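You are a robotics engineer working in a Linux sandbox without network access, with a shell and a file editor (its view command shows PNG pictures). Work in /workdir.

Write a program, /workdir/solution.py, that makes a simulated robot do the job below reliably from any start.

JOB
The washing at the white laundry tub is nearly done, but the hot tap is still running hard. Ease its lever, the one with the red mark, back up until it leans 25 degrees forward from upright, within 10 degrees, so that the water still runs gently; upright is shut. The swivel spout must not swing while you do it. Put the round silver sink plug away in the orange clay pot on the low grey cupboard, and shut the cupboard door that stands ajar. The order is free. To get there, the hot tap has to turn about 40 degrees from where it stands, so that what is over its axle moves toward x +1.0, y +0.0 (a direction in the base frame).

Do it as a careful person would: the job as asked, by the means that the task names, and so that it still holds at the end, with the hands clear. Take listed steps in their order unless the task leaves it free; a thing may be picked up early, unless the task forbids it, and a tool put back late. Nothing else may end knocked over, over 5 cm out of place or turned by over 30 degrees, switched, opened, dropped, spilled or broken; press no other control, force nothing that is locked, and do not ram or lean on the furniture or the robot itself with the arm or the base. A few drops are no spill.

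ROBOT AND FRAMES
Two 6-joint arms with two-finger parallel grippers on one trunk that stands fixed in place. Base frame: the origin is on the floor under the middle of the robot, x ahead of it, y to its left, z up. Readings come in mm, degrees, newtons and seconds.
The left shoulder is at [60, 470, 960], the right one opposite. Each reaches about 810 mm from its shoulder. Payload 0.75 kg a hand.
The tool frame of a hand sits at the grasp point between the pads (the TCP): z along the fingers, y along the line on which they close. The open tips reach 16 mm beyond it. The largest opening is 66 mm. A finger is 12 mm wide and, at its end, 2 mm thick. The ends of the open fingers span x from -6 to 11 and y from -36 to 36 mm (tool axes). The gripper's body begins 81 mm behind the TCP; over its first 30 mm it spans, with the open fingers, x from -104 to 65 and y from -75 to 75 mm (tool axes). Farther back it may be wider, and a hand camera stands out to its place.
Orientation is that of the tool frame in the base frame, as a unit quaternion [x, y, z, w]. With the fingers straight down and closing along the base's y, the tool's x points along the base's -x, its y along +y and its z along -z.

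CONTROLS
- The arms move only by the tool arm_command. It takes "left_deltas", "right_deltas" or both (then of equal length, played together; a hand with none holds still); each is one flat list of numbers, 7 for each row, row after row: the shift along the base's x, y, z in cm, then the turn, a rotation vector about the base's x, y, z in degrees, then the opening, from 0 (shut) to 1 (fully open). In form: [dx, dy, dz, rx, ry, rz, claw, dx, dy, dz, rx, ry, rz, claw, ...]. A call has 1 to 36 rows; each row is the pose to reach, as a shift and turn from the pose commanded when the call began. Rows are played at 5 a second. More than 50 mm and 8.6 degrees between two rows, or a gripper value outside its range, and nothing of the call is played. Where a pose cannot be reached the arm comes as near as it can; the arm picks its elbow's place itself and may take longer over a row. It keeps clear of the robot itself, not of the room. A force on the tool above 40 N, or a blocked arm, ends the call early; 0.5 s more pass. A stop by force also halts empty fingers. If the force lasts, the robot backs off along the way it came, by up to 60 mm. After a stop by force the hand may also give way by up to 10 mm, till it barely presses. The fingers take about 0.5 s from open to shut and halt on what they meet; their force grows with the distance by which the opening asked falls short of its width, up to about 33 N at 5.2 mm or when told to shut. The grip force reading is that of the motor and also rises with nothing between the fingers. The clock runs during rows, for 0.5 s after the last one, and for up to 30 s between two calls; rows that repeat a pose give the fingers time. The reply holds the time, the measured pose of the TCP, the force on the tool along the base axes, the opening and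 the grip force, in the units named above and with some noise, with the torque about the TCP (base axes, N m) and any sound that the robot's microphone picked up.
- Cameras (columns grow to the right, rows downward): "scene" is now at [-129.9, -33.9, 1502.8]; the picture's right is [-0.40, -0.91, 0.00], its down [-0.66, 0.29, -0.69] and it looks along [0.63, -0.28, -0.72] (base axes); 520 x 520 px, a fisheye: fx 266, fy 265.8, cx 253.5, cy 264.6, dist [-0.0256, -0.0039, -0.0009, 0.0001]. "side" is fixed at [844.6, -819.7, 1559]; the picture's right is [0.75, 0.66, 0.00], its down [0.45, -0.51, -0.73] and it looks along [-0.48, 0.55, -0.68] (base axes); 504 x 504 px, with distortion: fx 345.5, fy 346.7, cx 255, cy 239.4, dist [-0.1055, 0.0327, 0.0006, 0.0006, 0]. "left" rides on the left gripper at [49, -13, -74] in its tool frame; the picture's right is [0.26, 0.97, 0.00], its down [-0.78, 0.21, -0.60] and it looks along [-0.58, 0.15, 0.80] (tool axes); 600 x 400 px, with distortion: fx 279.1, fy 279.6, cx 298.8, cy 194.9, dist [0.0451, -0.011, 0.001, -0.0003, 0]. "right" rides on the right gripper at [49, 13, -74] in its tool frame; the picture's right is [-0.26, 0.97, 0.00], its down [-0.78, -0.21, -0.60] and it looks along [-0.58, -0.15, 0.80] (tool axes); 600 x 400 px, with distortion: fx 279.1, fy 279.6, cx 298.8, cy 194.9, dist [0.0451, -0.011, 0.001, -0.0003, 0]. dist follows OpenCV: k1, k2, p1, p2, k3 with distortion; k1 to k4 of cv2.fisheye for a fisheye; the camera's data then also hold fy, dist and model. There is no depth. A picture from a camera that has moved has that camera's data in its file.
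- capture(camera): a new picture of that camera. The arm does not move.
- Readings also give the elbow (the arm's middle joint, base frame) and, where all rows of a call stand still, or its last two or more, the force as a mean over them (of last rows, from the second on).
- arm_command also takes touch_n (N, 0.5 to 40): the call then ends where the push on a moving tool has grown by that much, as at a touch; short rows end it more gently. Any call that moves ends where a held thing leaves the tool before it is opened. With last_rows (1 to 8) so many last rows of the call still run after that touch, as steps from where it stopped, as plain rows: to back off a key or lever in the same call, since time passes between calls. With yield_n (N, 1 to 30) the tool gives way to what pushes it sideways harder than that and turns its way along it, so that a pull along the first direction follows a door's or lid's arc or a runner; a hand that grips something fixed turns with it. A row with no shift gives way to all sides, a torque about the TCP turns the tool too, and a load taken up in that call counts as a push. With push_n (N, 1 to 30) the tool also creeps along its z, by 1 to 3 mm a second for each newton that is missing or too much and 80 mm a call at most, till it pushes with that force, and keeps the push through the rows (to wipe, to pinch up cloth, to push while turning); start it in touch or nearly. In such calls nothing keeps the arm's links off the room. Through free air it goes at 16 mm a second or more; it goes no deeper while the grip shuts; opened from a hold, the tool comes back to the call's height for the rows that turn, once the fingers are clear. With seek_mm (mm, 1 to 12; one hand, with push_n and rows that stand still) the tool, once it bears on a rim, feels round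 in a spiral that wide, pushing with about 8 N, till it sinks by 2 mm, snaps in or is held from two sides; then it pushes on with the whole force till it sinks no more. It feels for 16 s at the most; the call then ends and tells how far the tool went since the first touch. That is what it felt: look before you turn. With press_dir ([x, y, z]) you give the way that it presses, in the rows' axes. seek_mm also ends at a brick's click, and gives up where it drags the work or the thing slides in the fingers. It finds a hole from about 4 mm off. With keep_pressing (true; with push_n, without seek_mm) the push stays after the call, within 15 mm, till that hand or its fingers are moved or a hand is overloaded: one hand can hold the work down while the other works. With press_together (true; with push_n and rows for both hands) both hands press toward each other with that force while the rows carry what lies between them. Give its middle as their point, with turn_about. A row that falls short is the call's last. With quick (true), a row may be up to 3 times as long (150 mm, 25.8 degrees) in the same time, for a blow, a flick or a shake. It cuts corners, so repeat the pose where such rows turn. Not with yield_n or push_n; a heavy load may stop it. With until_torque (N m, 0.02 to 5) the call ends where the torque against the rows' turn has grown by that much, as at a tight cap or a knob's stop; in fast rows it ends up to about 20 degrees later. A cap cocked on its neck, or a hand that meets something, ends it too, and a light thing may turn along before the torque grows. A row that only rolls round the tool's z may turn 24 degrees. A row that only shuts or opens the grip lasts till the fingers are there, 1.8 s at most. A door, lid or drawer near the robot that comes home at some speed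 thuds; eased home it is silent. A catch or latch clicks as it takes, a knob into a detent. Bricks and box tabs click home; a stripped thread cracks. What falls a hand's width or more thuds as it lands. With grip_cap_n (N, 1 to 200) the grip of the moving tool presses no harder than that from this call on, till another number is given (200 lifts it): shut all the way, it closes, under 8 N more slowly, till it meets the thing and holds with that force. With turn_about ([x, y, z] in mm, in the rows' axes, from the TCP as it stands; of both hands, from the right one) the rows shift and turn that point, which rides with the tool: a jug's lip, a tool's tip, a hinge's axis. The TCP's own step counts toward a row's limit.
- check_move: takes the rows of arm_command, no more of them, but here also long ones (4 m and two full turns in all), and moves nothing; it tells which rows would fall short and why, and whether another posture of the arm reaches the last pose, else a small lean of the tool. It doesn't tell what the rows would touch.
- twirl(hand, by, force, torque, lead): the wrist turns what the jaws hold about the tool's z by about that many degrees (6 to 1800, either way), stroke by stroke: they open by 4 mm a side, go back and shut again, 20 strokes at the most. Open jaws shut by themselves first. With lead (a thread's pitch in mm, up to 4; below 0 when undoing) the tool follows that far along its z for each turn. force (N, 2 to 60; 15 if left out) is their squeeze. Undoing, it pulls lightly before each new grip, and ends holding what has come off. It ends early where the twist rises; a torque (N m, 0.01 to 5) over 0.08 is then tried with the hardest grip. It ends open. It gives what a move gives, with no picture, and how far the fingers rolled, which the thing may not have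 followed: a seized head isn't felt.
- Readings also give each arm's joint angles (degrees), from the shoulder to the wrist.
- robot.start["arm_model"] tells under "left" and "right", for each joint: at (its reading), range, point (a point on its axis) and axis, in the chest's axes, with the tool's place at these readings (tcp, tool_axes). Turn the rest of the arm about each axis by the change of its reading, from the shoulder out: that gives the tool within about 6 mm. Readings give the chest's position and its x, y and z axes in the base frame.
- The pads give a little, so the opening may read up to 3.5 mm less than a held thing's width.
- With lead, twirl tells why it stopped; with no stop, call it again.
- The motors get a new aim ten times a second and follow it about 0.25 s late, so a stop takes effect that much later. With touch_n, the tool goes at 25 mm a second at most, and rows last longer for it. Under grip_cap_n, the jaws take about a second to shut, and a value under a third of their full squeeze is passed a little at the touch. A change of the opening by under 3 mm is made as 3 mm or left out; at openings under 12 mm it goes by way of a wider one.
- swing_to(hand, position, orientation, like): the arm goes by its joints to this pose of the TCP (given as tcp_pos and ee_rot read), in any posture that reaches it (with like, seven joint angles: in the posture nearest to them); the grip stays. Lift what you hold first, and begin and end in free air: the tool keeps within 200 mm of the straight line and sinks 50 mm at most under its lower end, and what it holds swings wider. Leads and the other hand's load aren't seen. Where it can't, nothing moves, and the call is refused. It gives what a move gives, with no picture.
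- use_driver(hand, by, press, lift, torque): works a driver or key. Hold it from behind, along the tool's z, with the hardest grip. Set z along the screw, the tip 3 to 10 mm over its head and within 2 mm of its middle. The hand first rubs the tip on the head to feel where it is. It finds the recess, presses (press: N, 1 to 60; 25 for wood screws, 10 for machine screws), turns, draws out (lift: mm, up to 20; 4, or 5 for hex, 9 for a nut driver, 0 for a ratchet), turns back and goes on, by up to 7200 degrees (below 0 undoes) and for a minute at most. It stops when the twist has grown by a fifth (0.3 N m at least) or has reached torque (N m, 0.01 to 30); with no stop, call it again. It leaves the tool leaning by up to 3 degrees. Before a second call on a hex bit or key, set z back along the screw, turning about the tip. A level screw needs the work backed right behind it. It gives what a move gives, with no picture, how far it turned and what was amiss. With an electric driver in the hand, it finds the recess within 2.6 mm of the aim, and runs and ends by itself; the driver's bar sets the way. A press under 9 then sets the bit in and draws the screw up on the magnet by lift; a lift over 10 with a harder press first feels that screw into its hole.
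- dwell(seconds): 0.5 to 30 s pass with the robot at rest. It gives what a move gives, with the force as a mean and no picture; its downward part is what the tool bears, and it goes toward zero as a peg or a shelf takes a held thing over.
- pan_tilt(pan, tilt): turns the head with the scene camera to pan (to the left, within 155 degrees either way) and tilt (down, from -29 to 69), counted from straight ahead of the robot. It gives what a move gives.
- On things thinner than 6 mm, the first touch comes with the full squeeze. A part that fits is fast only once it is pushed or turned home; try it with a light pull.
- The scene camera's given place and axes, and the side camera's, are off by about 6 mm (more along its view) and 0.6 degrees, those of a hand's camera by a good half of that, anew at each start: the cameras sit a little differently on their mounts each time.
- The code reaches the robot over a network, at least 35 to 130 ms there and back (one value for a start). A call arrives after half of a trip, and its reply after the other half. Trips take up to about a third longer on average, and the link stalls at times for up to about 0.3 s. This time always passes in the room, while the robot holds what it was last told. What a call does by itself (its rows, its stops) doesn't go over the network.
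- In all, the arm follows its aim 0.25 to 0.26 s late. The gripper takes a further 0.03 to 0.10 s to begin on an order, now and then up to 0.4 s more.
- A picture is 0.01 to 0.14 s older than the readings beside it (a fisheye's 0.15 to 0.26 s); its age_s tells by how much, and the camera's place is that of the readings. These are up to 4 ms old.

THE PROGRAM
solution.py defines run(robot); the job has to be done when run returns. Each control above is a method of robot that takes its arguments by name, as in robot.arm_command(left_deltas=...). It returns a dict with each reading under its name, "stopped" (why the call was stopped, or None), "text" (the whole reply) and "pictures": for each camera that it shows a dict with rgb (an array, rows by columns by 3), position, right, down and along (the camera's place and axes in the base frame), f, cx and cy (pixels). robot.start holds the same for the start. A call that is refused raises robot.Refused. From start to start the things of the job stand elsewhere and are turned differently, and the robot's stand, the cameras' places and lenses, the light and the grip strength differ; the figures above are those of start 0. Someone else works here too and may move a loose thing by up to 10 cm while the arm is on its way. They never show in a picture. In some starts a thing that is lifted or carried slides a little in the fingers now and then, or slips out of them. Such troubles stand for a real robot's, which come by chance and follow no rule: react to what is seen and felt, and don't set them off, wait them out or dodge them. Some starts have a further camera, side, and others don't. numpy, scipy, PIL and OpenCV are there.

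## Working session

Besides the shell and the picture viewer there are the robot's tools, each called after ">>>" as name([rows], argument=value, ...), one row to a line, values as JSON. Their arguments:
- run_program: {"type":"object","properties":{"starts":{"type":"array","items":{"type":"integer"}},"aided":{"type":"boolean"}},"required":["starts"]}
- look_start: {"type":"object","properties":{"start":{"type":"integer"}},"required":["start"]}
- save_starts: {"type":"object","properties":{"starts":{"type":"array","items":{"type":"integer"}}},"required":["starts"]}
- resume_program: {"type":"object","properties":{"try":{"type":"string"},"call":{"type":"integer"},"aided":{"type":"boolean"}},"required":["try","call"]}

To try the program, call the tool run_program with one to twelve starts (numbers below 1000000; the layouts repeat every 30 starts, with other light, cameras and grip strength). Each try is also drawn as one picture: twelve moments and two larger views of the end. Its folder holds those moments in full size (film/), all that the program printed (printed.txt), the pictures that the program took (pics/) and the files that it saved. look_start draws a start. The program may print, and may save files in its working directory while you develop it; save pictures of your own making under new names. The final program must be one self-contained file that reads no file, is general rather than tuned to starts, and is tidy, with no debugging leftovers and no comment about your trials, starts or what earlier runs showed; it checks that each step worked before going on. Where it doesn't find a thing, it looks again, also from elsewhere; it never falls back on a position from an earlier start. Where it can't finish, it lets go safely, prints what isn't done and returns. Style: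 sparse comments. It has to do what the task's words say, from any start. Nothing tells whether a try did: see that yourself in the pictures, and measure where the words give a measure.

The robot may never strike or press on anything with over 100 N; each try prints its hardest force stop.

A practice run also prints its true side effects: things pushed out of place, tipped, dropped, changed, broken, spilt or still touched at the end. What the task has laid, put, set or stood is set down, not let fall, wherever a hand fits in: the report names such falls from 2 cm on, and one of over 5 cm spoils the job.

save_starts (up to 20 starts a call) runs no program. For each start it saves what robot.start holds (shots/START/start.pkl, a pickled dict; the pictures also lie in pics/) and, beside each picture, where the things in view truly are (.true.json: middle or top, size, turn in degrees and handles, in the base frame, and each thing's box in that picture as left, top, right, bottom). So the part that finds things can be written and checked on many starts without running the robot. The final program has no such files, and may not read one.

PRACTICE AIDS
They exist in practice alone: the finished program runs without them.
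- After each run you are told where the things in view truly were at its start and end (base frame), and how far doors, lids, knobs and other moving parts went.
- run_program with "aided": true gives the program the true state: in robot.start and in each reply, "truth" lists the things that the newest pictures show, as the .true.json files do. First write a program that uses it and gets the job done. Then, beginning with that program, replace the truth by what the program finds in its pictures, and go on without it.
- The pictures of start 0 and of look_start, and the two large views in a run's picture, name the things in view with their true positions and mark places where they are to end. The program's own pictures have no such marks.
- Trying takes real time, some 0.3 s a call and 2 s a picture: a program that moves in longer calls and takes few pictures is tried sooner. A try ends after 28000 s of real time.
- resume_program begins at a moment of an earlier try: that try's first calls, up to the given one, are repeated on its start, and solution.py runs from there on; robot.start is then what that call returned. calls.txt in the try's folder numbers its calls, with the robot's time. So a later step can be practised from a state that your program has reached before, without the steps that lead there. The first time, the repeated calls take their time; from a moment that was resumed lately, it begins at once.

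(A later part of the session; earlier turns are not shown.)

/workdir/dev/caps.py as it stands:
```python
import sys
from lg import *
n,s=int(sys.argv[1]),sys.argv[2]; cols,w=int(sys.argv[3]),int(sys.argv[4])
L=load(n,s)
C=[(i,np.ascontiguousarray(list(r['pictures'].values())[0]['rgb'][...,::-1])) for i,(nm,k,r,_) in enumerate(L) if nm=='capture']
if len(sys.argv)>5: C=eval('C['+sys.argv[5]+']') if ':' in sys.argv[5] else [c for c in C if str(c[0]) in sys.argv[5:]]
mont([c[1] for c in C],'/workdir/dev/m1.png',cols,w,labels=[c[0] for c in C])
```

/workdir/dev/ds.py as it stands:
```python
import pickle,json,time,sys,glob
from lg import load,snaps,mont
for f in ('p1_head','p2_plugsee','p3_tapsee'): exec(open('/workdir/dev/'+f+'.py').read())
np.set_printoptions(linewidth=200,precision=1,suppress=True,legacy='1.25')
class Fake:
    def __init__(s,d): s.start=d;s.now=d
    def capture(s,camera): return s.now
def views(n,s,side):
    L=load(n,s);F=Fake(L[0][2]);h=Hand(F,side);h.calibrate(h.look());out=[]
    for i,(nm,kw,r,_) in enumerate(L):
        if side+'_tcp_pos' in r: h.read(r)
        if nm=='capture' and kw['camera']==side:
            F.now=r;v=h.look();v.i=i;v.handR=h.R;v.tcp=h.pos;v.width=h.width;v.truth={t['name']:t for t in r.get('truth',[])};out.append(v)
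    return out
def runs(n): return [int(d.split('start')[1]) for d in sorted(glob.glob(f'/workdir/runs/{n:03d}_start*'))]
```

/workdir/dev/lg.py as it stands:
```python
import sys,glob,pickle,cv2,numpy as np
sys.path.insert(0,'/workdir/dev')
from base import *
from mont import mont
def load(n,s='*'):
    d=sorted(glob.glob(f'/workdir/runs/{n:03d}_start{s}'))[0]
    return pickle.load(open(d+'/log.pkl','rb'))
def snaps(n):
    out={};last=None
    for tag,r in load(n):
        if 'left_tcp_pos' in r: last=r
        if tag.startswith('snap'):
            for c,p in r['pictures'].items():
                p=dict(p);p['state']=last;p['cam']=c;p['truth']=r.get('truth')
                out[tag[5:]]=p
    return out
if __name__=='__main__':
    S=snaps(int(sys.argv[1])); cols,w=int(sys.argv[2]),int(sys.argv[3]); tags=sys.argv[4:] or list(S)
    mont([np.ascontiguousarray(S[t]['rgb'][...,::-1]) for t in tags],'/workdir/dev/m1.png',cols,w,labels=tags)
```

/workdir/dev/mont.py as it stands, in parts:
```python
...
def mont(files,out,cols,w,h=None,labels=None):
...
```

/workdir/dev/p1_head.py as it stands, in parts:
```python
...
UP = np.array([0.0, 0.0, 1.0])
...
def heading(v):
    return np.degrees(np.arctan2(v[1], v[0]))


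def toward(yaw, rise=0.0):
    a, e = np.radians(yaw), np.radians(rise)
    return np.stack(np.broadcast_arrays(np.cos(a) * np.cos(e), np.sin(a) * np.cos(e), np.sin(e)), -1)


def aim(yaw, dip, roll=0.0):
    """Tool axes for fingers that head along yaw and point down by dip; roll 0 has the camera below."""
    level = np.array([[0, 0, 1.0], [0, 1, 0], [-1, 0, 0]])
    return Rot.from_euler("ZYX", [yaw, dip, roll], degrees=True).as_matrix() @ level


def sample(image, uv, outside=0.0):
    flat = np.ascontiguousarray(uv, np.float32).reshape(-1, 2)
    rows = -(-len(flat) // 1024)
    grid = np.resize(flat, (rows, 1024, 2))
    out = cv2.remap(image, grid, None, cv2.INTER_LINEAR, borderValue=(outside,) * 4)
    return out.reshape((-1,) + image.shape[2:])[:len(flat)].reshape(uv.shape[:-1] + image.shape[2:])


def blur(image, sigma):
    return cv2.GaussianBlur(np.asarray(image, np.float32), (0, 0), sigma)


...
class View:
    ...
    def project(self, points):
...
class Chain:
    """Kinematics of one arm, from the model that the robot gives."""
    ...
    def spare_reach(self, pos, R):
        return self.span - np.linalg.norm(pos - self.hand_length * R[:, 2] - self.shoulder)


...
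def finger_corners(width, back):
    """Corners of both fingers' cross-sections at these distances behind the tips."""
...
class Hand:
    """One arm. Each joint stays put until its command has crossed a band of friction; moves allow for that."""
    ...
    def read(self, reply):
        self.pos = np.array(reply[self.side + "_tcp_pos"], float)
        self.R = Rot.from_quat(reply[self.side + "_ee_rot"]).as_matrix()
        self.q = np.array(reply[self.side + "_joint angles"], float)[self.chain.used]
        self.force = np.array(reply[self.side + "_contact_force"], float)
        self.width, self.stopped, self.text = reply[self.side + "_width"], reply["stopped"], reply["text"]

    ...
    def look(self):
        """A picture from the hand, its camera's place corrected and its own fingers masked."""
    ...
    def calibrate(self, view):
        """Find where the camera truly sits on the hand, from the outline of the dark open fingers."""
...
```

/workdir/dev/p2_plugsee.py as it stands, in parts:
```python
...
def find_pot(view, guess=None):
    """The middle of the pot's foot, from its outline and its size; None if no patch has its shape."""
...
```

View /workdir/dev/m1.png

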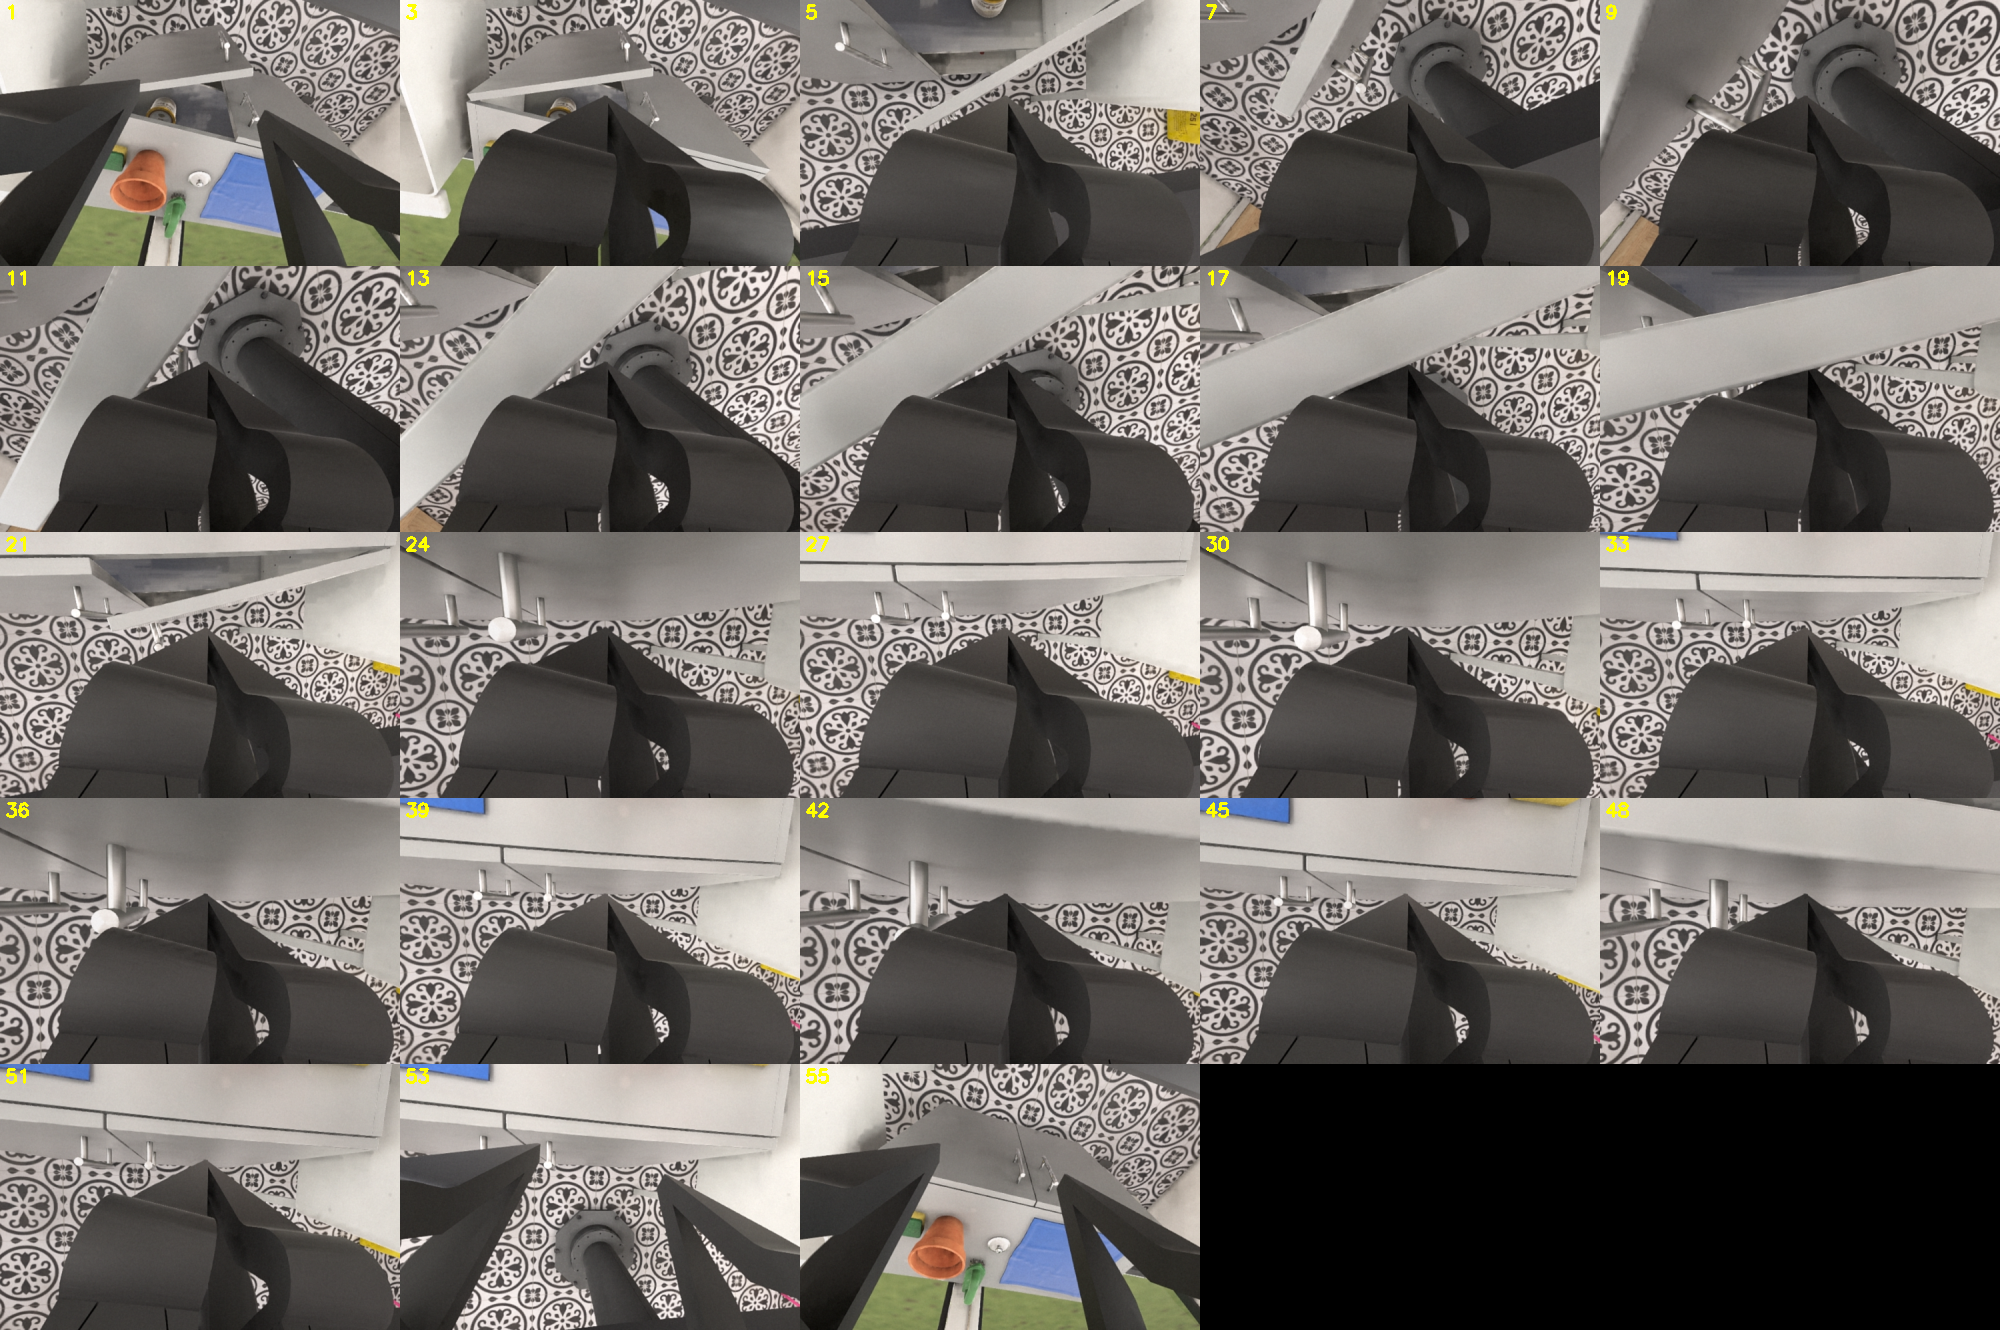

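```bash
cd /workdir/dev; cat ../runs/006_start6/printed.txt | cut -c1-220; python3 caps.py 6 6 4 480; cp m1.png m2.png;  python3 caps.py 6 0 4 480 6:; python3 -c "
import cv2,numpy as np
cv2.imwrite('m1.png',np.vstack([cv2.imread('m2.png')[320:],cv2.imread('m1.png')]))"
```

```text
cal True [ 0.3 -0.7 -3. ]
true [614.0, 60.0, 858.0] [542.0, 191.0, 813.0] seen [608.3  60.6 790.9] [526.3 186.9 790.9]
swing [506.  185.5 968.4] [  35.1   20.5   82.7   -8.2   54.7 -160.9]
100 pot [621.6  49.9 797.9] plug [540.2 180.2 798.7] tcp [506.  185.5 968.4] R err [ 1.4  2.3 -0. ]
  clearance 63.70139523523717
  moved True [ 1.9 -0.3  1.3] [ 2.6 -2.8  6.3] None
40 pot [620.6  53.9 802.5] plug [540.5 182.4 799.5] tcp [537.5 181.5 928.4] R err [-0.  -0.3 -0.3]
  clearance 61.7545680093579
  moved True [ 0.4  0.6 -0.3] [ 0.8 -0.7  4.9] None
15 pot [617.9  70.2 819.3] plug [540.6 187.6 800.2] tcp [536.3 184.6 867.6] R err [-0.   0.1  0.5]
  clearance 51.960186281131236
  moved True [-0.1 -0.3  0.5] [ 3.4 -3.4  6.7] None
0 pot None plug [541.  189.3 801. ] tcp [536.  188.9 844.1] R err [-0.  -0.  -0.1]
  clearance 55.07896102962811
  moved True [ 0.8 -0.1 -0.5] [ 3.  -2.   5.7] None
final [541.1 190.5 801.3] knob in tool [ 1.3 -1.   5.9]
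grip 19.1 t_joint angles: [-47.8, 3.0, 0.0, 81.0, 0.1, 98.3, -47.7]
right_elbow: [109.9, -526.0, 1256.0]
left joints allow a turn about the tool's z of: [10.0, -330.0]
chest position: [-0.1, -0.0, 959.9]
chest axes: [[1.0, 0.0, 0.0001], [0.0, 1.0, 0.0001], [-0.0001, -0.0001, 1.0]]
head pan, tilt: [-0.6, 50.2]
lift 19.1 None
dip 52
over [610.8  72.8 994.8] [  38.5   47.4   36.4  -10.6   59.5 -163. ] 19.1 None
pot None
down [607.9  76.7 940.6] [10.6 -7.3  4.5] None
pot [547.7 113.2 915.9]
force: 0.0
right_joint angles: [-47.8, 3.0, 0.0, 81.0, 0.1, 98.3, -47.7]
right_elbow: [109.9, -526.0, 1256.0]
left joints allow a turn about the tool's z of: [10.0, -330.0]
chest position: [-0.1, 0.1, 959.9]
chest axes: [[1.0, 0.0, 0.0], [0.0, 1.0, 0.0], [0.0, 0.0, 1.0]]
head pan, tilt: [-0.6, 50.2]
```

View /workdir/dev/m1.png

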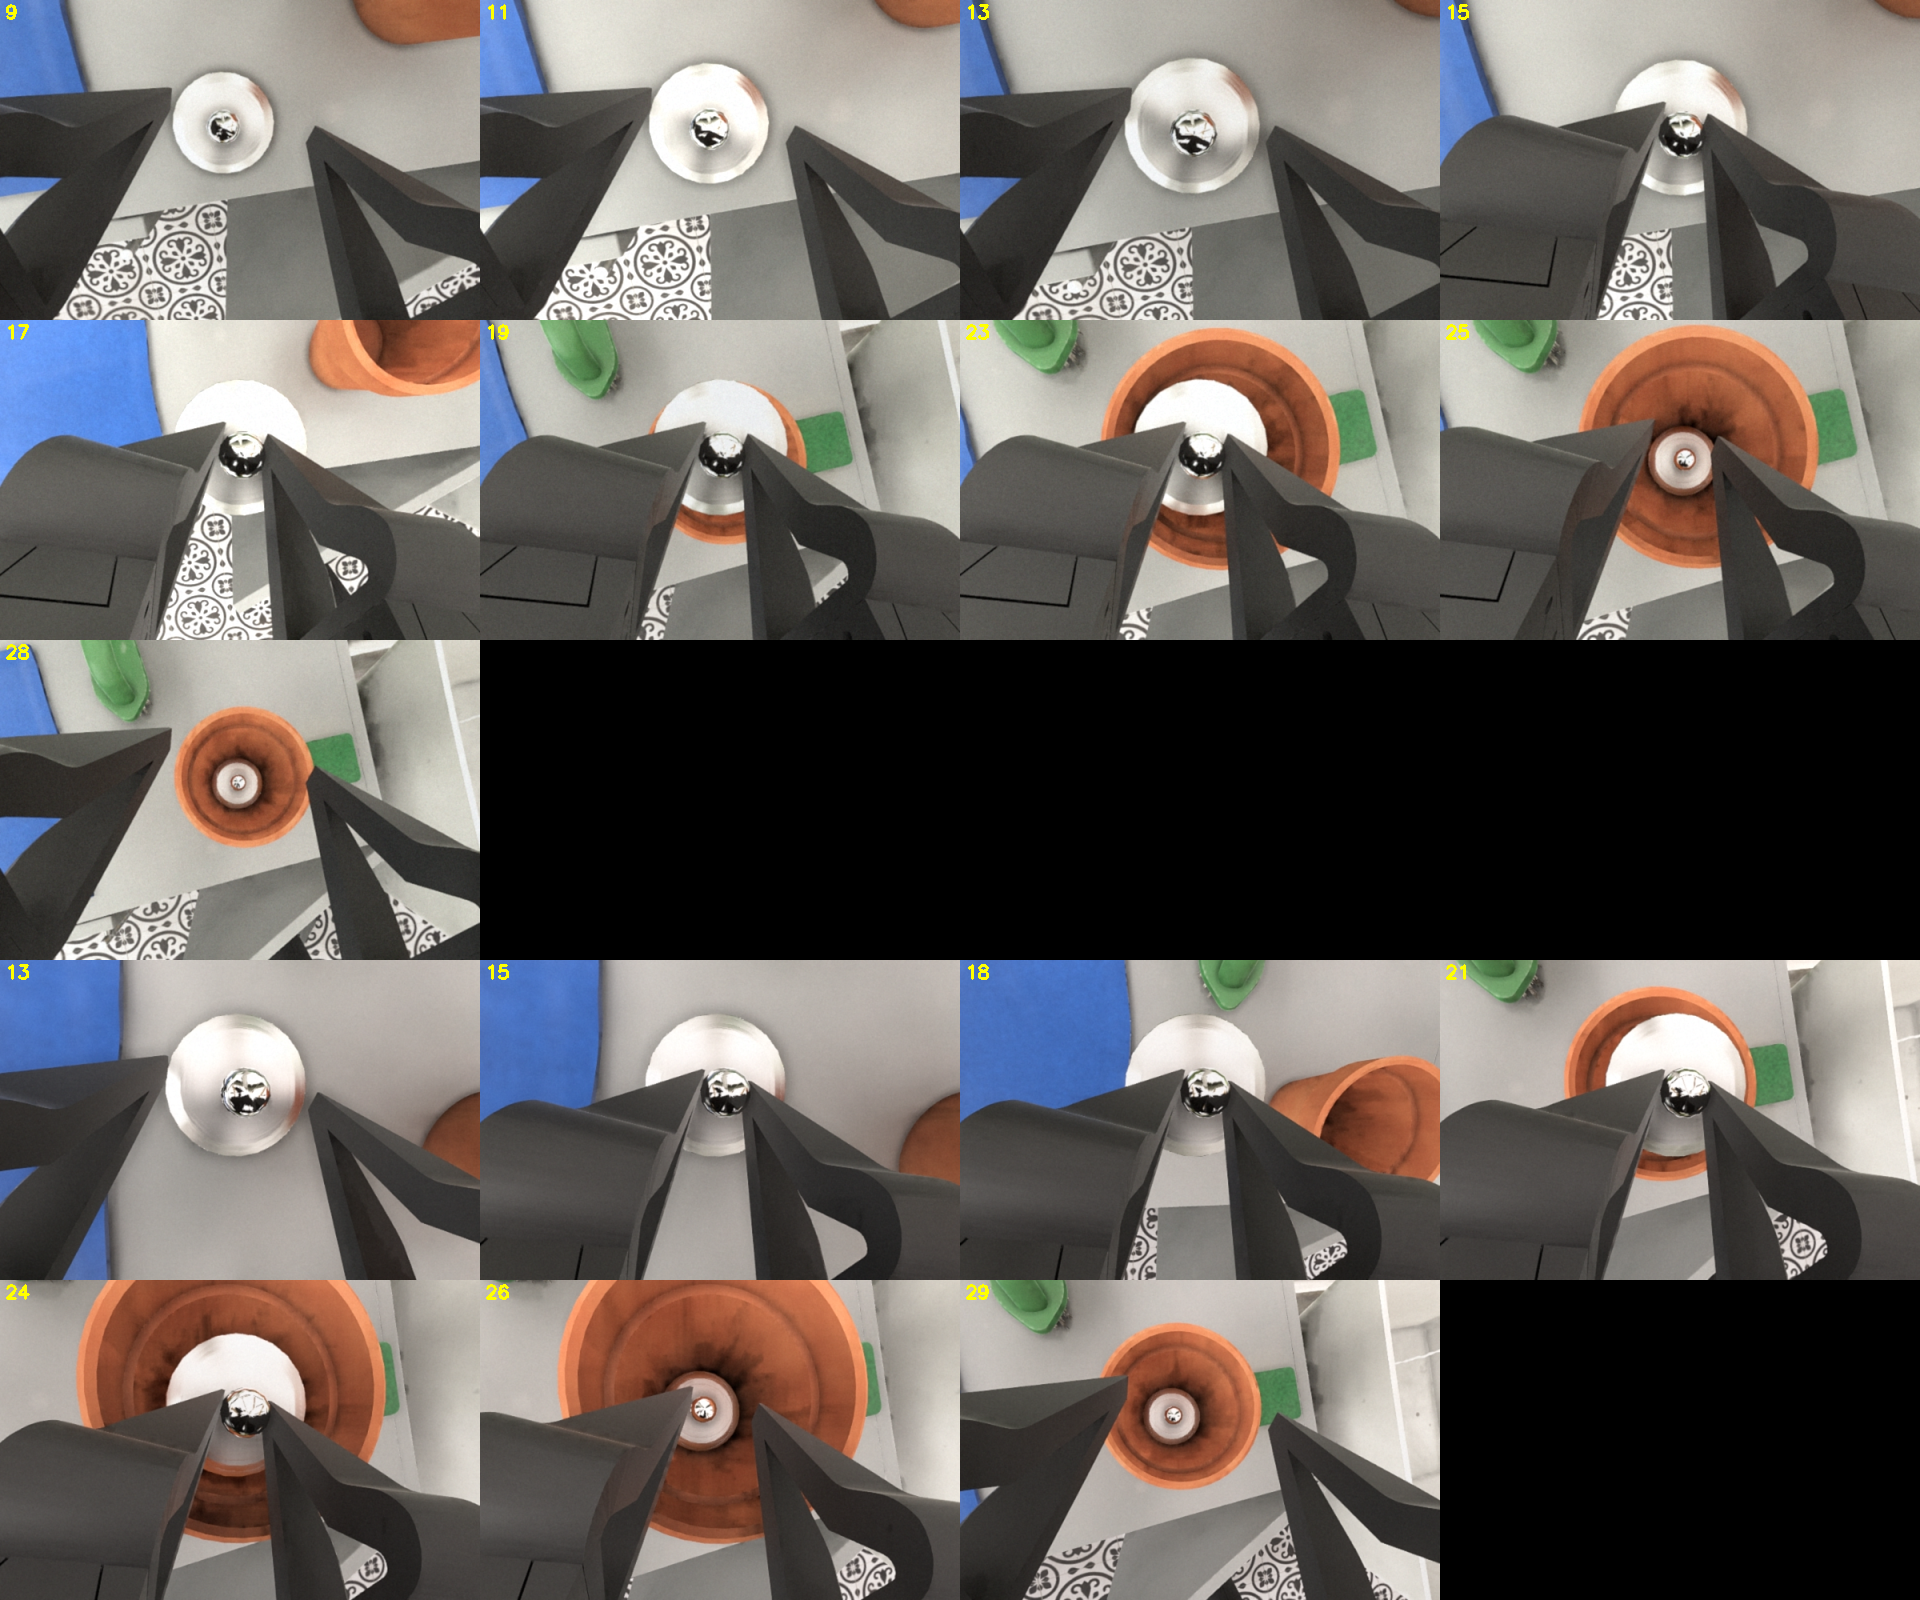

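```bash
cd /workdir/dev; cat > p4_doorsee.py <<'E'
# ---------------------------------------------------------------- seeing the door

DOOR_WIDTH, DOOR_THICKNESS = 400.0, 18.0


def longest_edge(view, origin, yaws, contrast, wanted):
    """The longest straight line on origin's level that shows a contrast: its ends, its normal and its length.

    contrast takes a function that gives the brightness at some distances beyond each point of each line.
    """
    offsets, lengths = np.arange(-520, 40, 2.0), np.arange(-450, 451, 10.0)
    shade, best = np.log(blur(view.rgb.mean(2), 0.7) + 20), (None, None, 0.0)
    for yaw in yaws:
        points = origin + toward(yaw) * offsets[:, None, None] + toward(yaw + 90) * lengths[:, None]
        uv = view.project(points)
        flat, clear = sample(shade, uv), cv2.erode(sample(view.clear, uv), np.ones((25, 1))) > 0.99
        votes = np.tanh(20 * contrast(lambda *mm: np.array([np.roll(flat, -d // 2, 0) for d in mm]))) - 0.2
        total = np.cumsum(np.where(wanted(points), np.where(clear, votes, -0.01), -1), 1)
        runs = total - np.minimum.accumulate(total, 1)
        row, end = np.unravel_index(runs.argmax(), runs.shape)
        if 10 * runs[row, end] > best[2]:
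            best = points[row, [total[row, :end + 1].argmin(), end]], toward(yaw), 10 * runs[row, end]
    return best


def find_front(view, pot):
    """A point on the front edge of the top that the pot stands on, and the way into the cupboard; or None."""
    ends, inward, length = longest_edge(view, pot, np.arange(-40, 41.0),
                                        lambda at: at(*range(4, 32, 2)).min(0) - at(-2, -4).min(0),
                                        lambda points: (np.abs(points - pot) < [400, 230, 1]).all(-1))
    return (ends.mean(0), inward, length) if length > 100 else None


def find_door(view, pot, wanted):
    """The ends of the door's top, a bright strip, along its outer edge, and the way through the door; or None."""
    ends, inward, length = longest_edge(view, pot, np.arange(-75, 76.0),
                                        lambda at: at(4, 8, 12).min(0) - np.maximum(at(-4)[0], at(18, 20, 22, 24).min(0)),
                                        wanted)
    return (ends, inward, length) if length > 10 else None


E
cat > d3.py <<'E'
exec(open('ds.py').read());exec(open('p4_doorsee.py').read())
ims=[];lab=[]
def one(v,name,pot=None,shut=False):
    t=time.time()
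    if pot is None: pot=find_pot(v)
    f=find_front(v,pot)
    if shut: w=lambda p:((p-f[0])@f[1]<-10)&(p[...,1]>-60)&(p[...,1]<220)
    else: w=lambda p:(p-f[0])@f[1]<-35
    d=find_door(v,pot,w)
    ang=heading(d[1])-heading(f[1])
    e=d[0];depth=(e-f[0])@f[1]+20
    hinge=e[0]+(e[1]-e[0])*depth[0]/(depth[0]-depth[1]) if abs(ang)>2 else e[0]
    print(name,'pot',pot,'front',f[0],round(heading(f[1])),round(f[2]),'door',e[1],round(d[2]),'angle',round(ang),'hinge',hinge,'w',round(np.linalg.norm(e[1]-hinge)),round(time.time()-t,1))
    im=np.ascontiguousarray(v.rgb.astype(np.uint8)[...,::-1])
    for P,c in ((f[0]+np.outer(np.linspace(-200,200,11),np.cross(UP,f[1])),(0,0,255)),(np.linspace(e[0],e[1],8),(0,255,0)),([hinge],(255,0,0))):
        for u in v.project(np.array(P)): cv2.circle(im,tuple(u.round().astype(int)),2,c,-1)
    ims.append(im);lab.append(name)
for s in range(20):
    d=pickle.load(open(f'/workdir/shots/{s}/start.pkl','rb'))
    F=Fake(d);h=Hand(F,'left');h.calibrate(h.look());one(h.look(),s)
V={v.i:v for v in views(10,0,'left')}
one(V[55],55,shut=True)
for i in (21,53,27): one(V[i],i,np.array([614,60,800.]),True)
mont(ims,'m1.png',4,480,labels=lab)
E
python3 d3.py
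```

```text
0 pot [618.   57.2 803.3] front [492.3 143.9 803.3] -3 224 door [312.9 225.2 803.3] 176 angle 25 hinge [ 457.8 -133.5  803.3] w 387 0.6
1 pot [642.1  52.6 803. ] front [481.2  91.  803. ] 6 216 door [296.4 181.2 803. ] 192 angle 23 hinge [ 487.9 -164.3  803. ] w 395 0.6
2 pot [596.5  64.  799. ] front [493.8 140.8 799. ] -1 232 door [309.  224.4 799. ] 184 angle 24 hinge [ 468.7 -151.9  799. ] w 409 0.6
3 pot [640.8  54.3 820.1] front [498.1 126.8 820.1] -1 240 door [312.2 210.  820.1] 176 angle 26 hinge [ 473.5 -135.8  820.1] w 382 0.6
4 pot [577.4  19.9 807. ] front [481.8 109.  807. ] 7 223 door [295.3 180.4 807. ] 168 angle 23 hinge [ 495.4 -166.2  807. ] w 400 0.6
5 pot [603.5  52.8 806. ] front [502.6 106.1 806. ] 1 232 door [311.8 184.8 806. ] 184 angle 26 hinge [ 487.2 -159.4  806. ] w 386 0.6
6 pot [608.5  60.4 790.9] front [475.  106.2 790.9] 4 215 door [289.9 201.1 790.9] 200 angle 23 hinge [ 473.5 -159.2  790.9] w 404 0.6
7 pot [604.3  65.3 808.1] front [492.3 140.3 808.1] 0 232 door [307.9 221.2 808.1] 175 angle 26 hinge [ 472.3 -115.7  808.1] w 375 0.8
8 pot [614.1  75.3 809.7] front [493.3 112.  809.7] 4 232 door [301.9 215.1 809.7] 200 angle 24 hinge [ 490.8 -140.1  809.7] w 402 0.8
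9 pot [649.7  79.5 813.2] front [492.4 110.9 813.2] 5 231 door [306.4 214.  813.2] 200 angle 23 hinge [ 494.2 -139.2  813.2] w 400 0.8
10 pot [597.3  77.7 798.8] front [493.3 118.2 798.8] -3 232 door [309.6 248.8 798.8] 224 angle 26 hinge [ 461.4 -108.8  798.8] w 389 0.7
11 pot [563.5  67.3 793.9] front [469.5 122.3 793.9] 0 216 door [288.1 269.9 793.9] 232 angle 25 hinge [449.5 -76.3 793.9] w 382 0.7
12 pot [569.2 -17.9 785.9] front [475.   68.9 785.9] -4 208 door [297.4 163.5 785.9] 203 angle 23 hinge [ 433.9 -233.   785.9] w 419 0.6
13 pot [528.5  57.2 799.2] front [475.  105.1 799.2] -3 195 door [302.2 221.9 799.2] 216 angle 26 hinge [ 443.6 -111.2  799.2] w 362 0.7
14 pot [617.6  72.8 781.7] front [487.6 107.8 781.7] 0 248 door [297.6 256.2 781.7] 248 angle 22 hinge [ 467.6 -164.6  781.7] w 454 0.7
15 pot [556.5  48.9 812.2] front [483.5 110.2 812.2] -1 224 door [290.7 219.7 812.2] 185 angle 27 hinge [ 459.4 -126.2  812.2] w 385 0.5
16 pot [587.1  30.1 794. ] front [467.1 115.1 794. ] 0 192 door [289.1 192.9 794. ] 184 angle 24 hinge [ 447.1 -162.   794. ] w 388 0.5
17 pot [546.5  77.4 805. ] front [484.5 117.4 805. ] 0 188 door [310.1 229.1 805. ] 208 angle 26 hinge [464.5 -87.6 805. ] w 352 0.5
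18 pot [626.   68.3 809. ] front [483.1 130.8 809. ] -3 211 door [302.8 217.9 809. ] 184 angle 30 hinge [452.2 -75.3 809. ] w 329 0.5
19 pot [555.9 131.6 808.5] front [483.9 176.6 808.5] 0 232 door [304.3 280.9 808.5] 215 angle 28 hinge [463.9 -19.2 808.5] w 340 0.6
55 pot [617.   57.3 803.3] front [494.  146.7 803.3] -2 216 door [475.  215.  803.3] 160 angle -1 hinge [464.5  15.2 803.3] w 200 0.6
21 pot [614.  60. 800.] front [478.9 157.2 800. ] -3 126 door [426.6 120.7 800. ] 136 angle 9 hinge [446.9 -71.9 800. ] w 194 0.6
53 pot [614.  60. 800.] front [487.   81.7 800. ] -3 324 door [474.1 217.5 800. ] 194 angle 0 hinge [459.9 -52.1 800. ] w 270 0.6
27 pot [614.  60. 800.] front [484.4  74.5 800. ] -2 308 door [472.1 217.6 800. ] 200 angle -1 hinge [457.9 -52.  800. ] w 270 0.6
```

View /workdir/dev/m1.png

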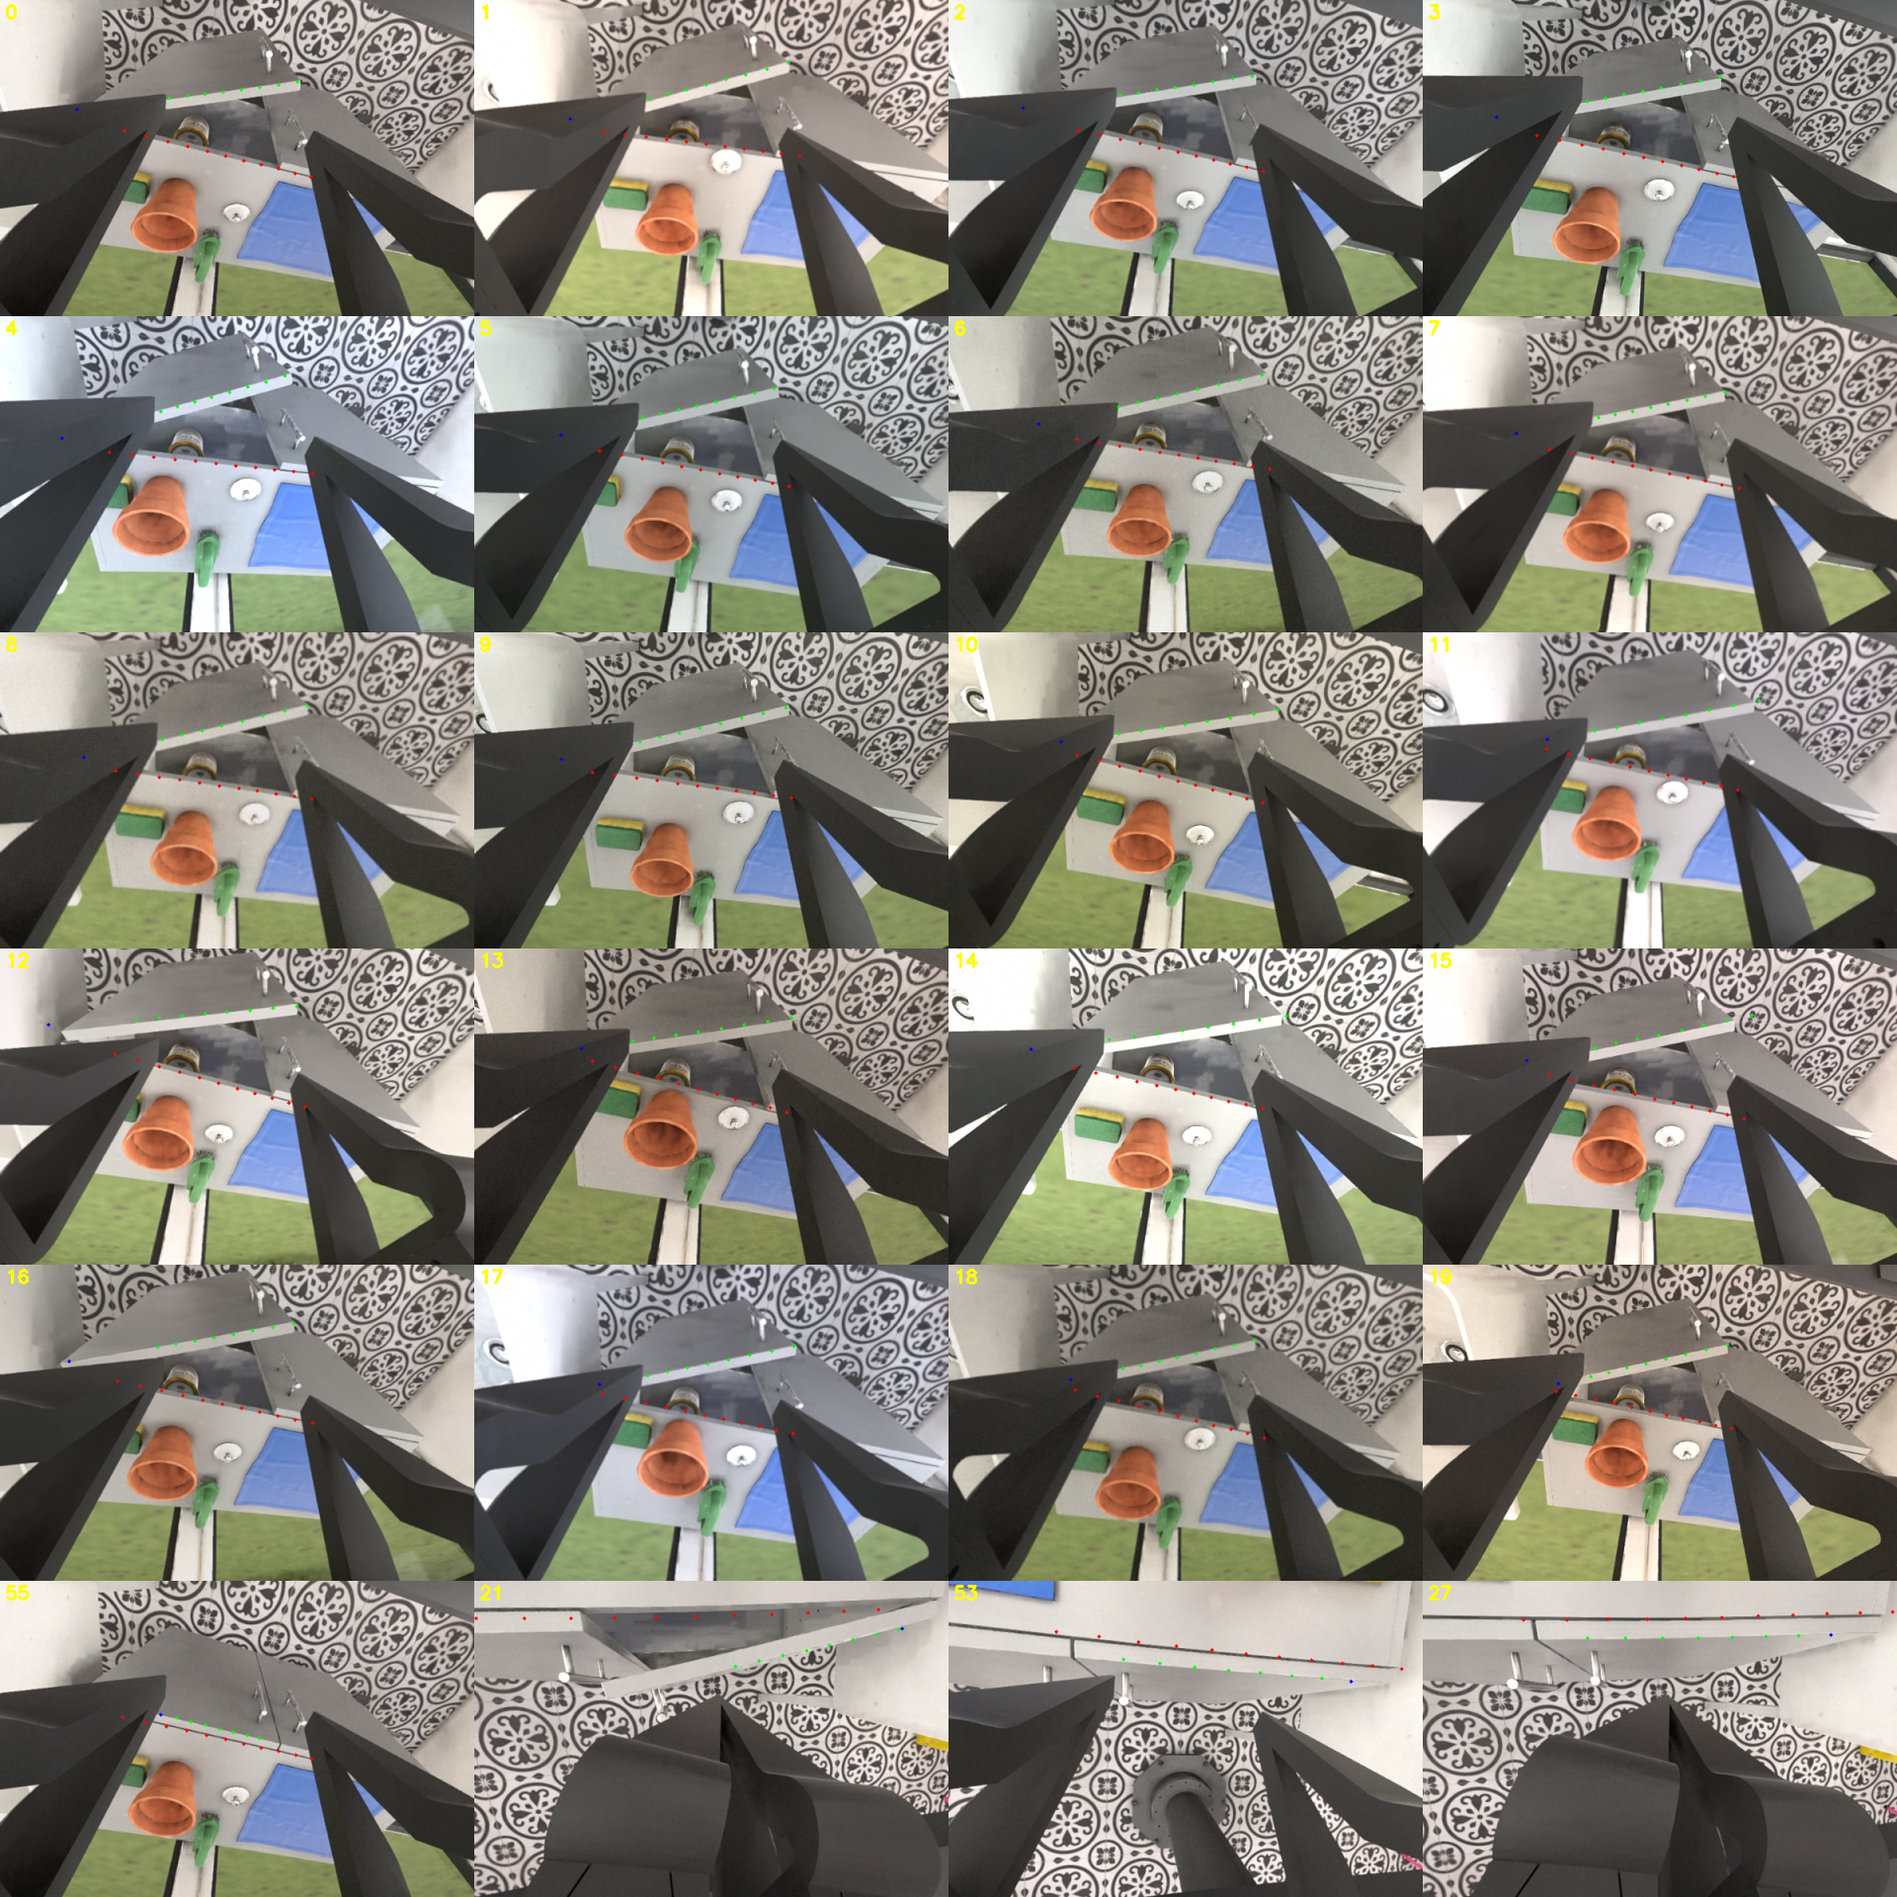

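```bash
cd /workdir/dev; cat > d4.py <<'E'
exec(open('ds.py').read())
def box(xs, ys, zs, step=8):
    axes = [np.linspace(a, b, int((b - a) / step) + 2) for a, b in (xs, ys, zs)]
    return np.stack(np.meshgrid(*axes), -1).reshape(-1, 3)
def hand_points(width):
    return np.vstack([*finger_corners(width, np.arange(0, 98, 3)), box((-104, 30), (-75, 75), (-111, -81)), box((30, 68), (-33, 7), (-111, -64))])
def pot_clearance(points, foot):
    p = np.stack([np.linalg.norm(points[..., :2] - foot[:2], axis=-1), points[..., 2] - foot[2]], -1)
    a, b = np.array([36.0, 0]), np.array([58.5, 112.0])
    t = np.clip((p - a) @ (b - a) / np.sum((b - a) ** 2), 0, 1)
    return (np.linalg.norm(p - a - t[..., None] * (b - a), axis=-1) - 4).min(-1)
for dip in (50,55,60,65,70,75,80,85,90):
    R=aim(0,dip,180);out=[]
    for w in (26,32):
      for fw in (0,5,10):
        h=130
        while h>8 and pot_clearance((hand_points(w)-[2,0,7])@R.T+[fw,0,h-1+KNOB_Z],np.zeros(3))>5: h-=1
        out.append(h)
    print(dip,out)
d=pickle.load(open('/workdir/shots/0/start.pkl','rb'));c=Chain(d,'left')
for s in range(20):
    T={t['name']:t for f in glob.glob(f'/workdir/shots/{s}/pics/*.true.json') for t in json.load(open(f))}
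    p=np.array(T['clay pot']['centre']);p[2]=800;q=np.array(T['plug']['centre'])
    o=[]
    for z in (155,70):
        dip=90
        while c.spare_reach(p+UP*z,aim(heading(p-c.shoulder)+12,dip,180))<15: dip-=1
        o.append(dip)
    print(s,p,q,round(np.linalg.norm((p-q)[:2])),round(np.linalg.norm((p-c.shoulder)[:2])),o)
E
python3 d4.py
```

```text
50 [80, 78, 76, 81, 79, 77]
55 [76, 73, 71, 77, 75, 72]
60 [71, 68, 65, 73, 70, 67]
65 [66, 63, 60, 68, 65, 62]
70 [61, 57, 54, 63, 60, 57]
75 [55, 51, 47, 58, 54, 51]
80 [49, 45, 38, 52, 48, 44]
85 [42, 35, 38, 46, 42, 43]
90 [33, 39, 45, 40, 44, 47]Traceback (most recent call last):
  File "/workdir/dev/d4.py", line 22, in <module>
    T={t['name']:t for f in glob.glob(f'/workdir/shots/{s}/pics/*.true.json') for t in json.load(open(f))}
       ~^^^^^^^^
TypeError: string indices must be integers, not 'str'
```

```bash
cd /workdir/dev; head -c 300 ../shots/0/pics/*left.true.json; echo; sed -i "s/for t in json.load(open(f))}/for t in json.load(open(f))['things']}/" d4.py; python3 d4.py | tail -20
```

```text
{"time_s": 0.0, "things": [{"name": "hot tap", "centre": [815.0, -417.0, 919.0], "handles": [[775.0, -408.0, 938.0]], "moves": "turns", "axis": [0.0, -1.0, 0.0], "pivot": [834.0, -439.0, 910.0], "now": 65.0, "shut_open": [0.0, 85.0]}, {"name": "plug", "centre": [646.0, 213.0, 813.0], "size": [68.0, 
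0 [614.  60. 800.] [646. 213. 813.] 156 689 [52, 57]
1 [634.  10. 800.] [513. 110. 813.] 157 735 [36, 41]
2 [591.  60. 800.] [618. 199. 813.] 142 671 [57, 63]
3 [626.  60. 800.] [562. 185. 813.] 140 699 [49, 54]
4 [570.  27. 800.] [547. 200. 813.] 175 675 [56, 62]
5 [584.  19. 800.] [556. 146. 813.] 130 691 [51, 57]
6 [614.  60. 800.] [542. 191. 813.] 149 689 [52, 57]
7 [595.  60. 800.] [630. 192. 813.] 137 674 [57, 62]
8 [602.  60. 800.] [547. 193. 813.] 144 679 [55, 60]
9 [638.  60. 800.] [538. 201. 813.] 173 708 [46, 51]
10 [592.  60. 800.] [624. 188. 813.] 132 671 [57, 63]
11 [570.  74. 800.] [520. 193. 813.] 129 645 [65, 71]
12 [586.  10. 800.] [629. 133. 813.] 130 698 [49, 54]
13 [531.  60. 800.] [525. 200. 813.] 140 624 [71, 77]
14 [618.  60. 800.] [602. 172. 813.] 113 692 [51, 56]
15 [549.  60. 800.] [571. 183. 813.] 125 638 [67, 73]
16 [602.  60. 800.] [618. 193. 813.] 134 679 [55, 60]
17 [533.  60. 800.] [561. 206. 813.] 149 626 [70, 76]
18 [618.  60. 800.] [527. 188. 813.] 157 692 [51, 56]
19 [547. 110. 800.] [571. 270. 813.] 162 605 [76, 82]
```

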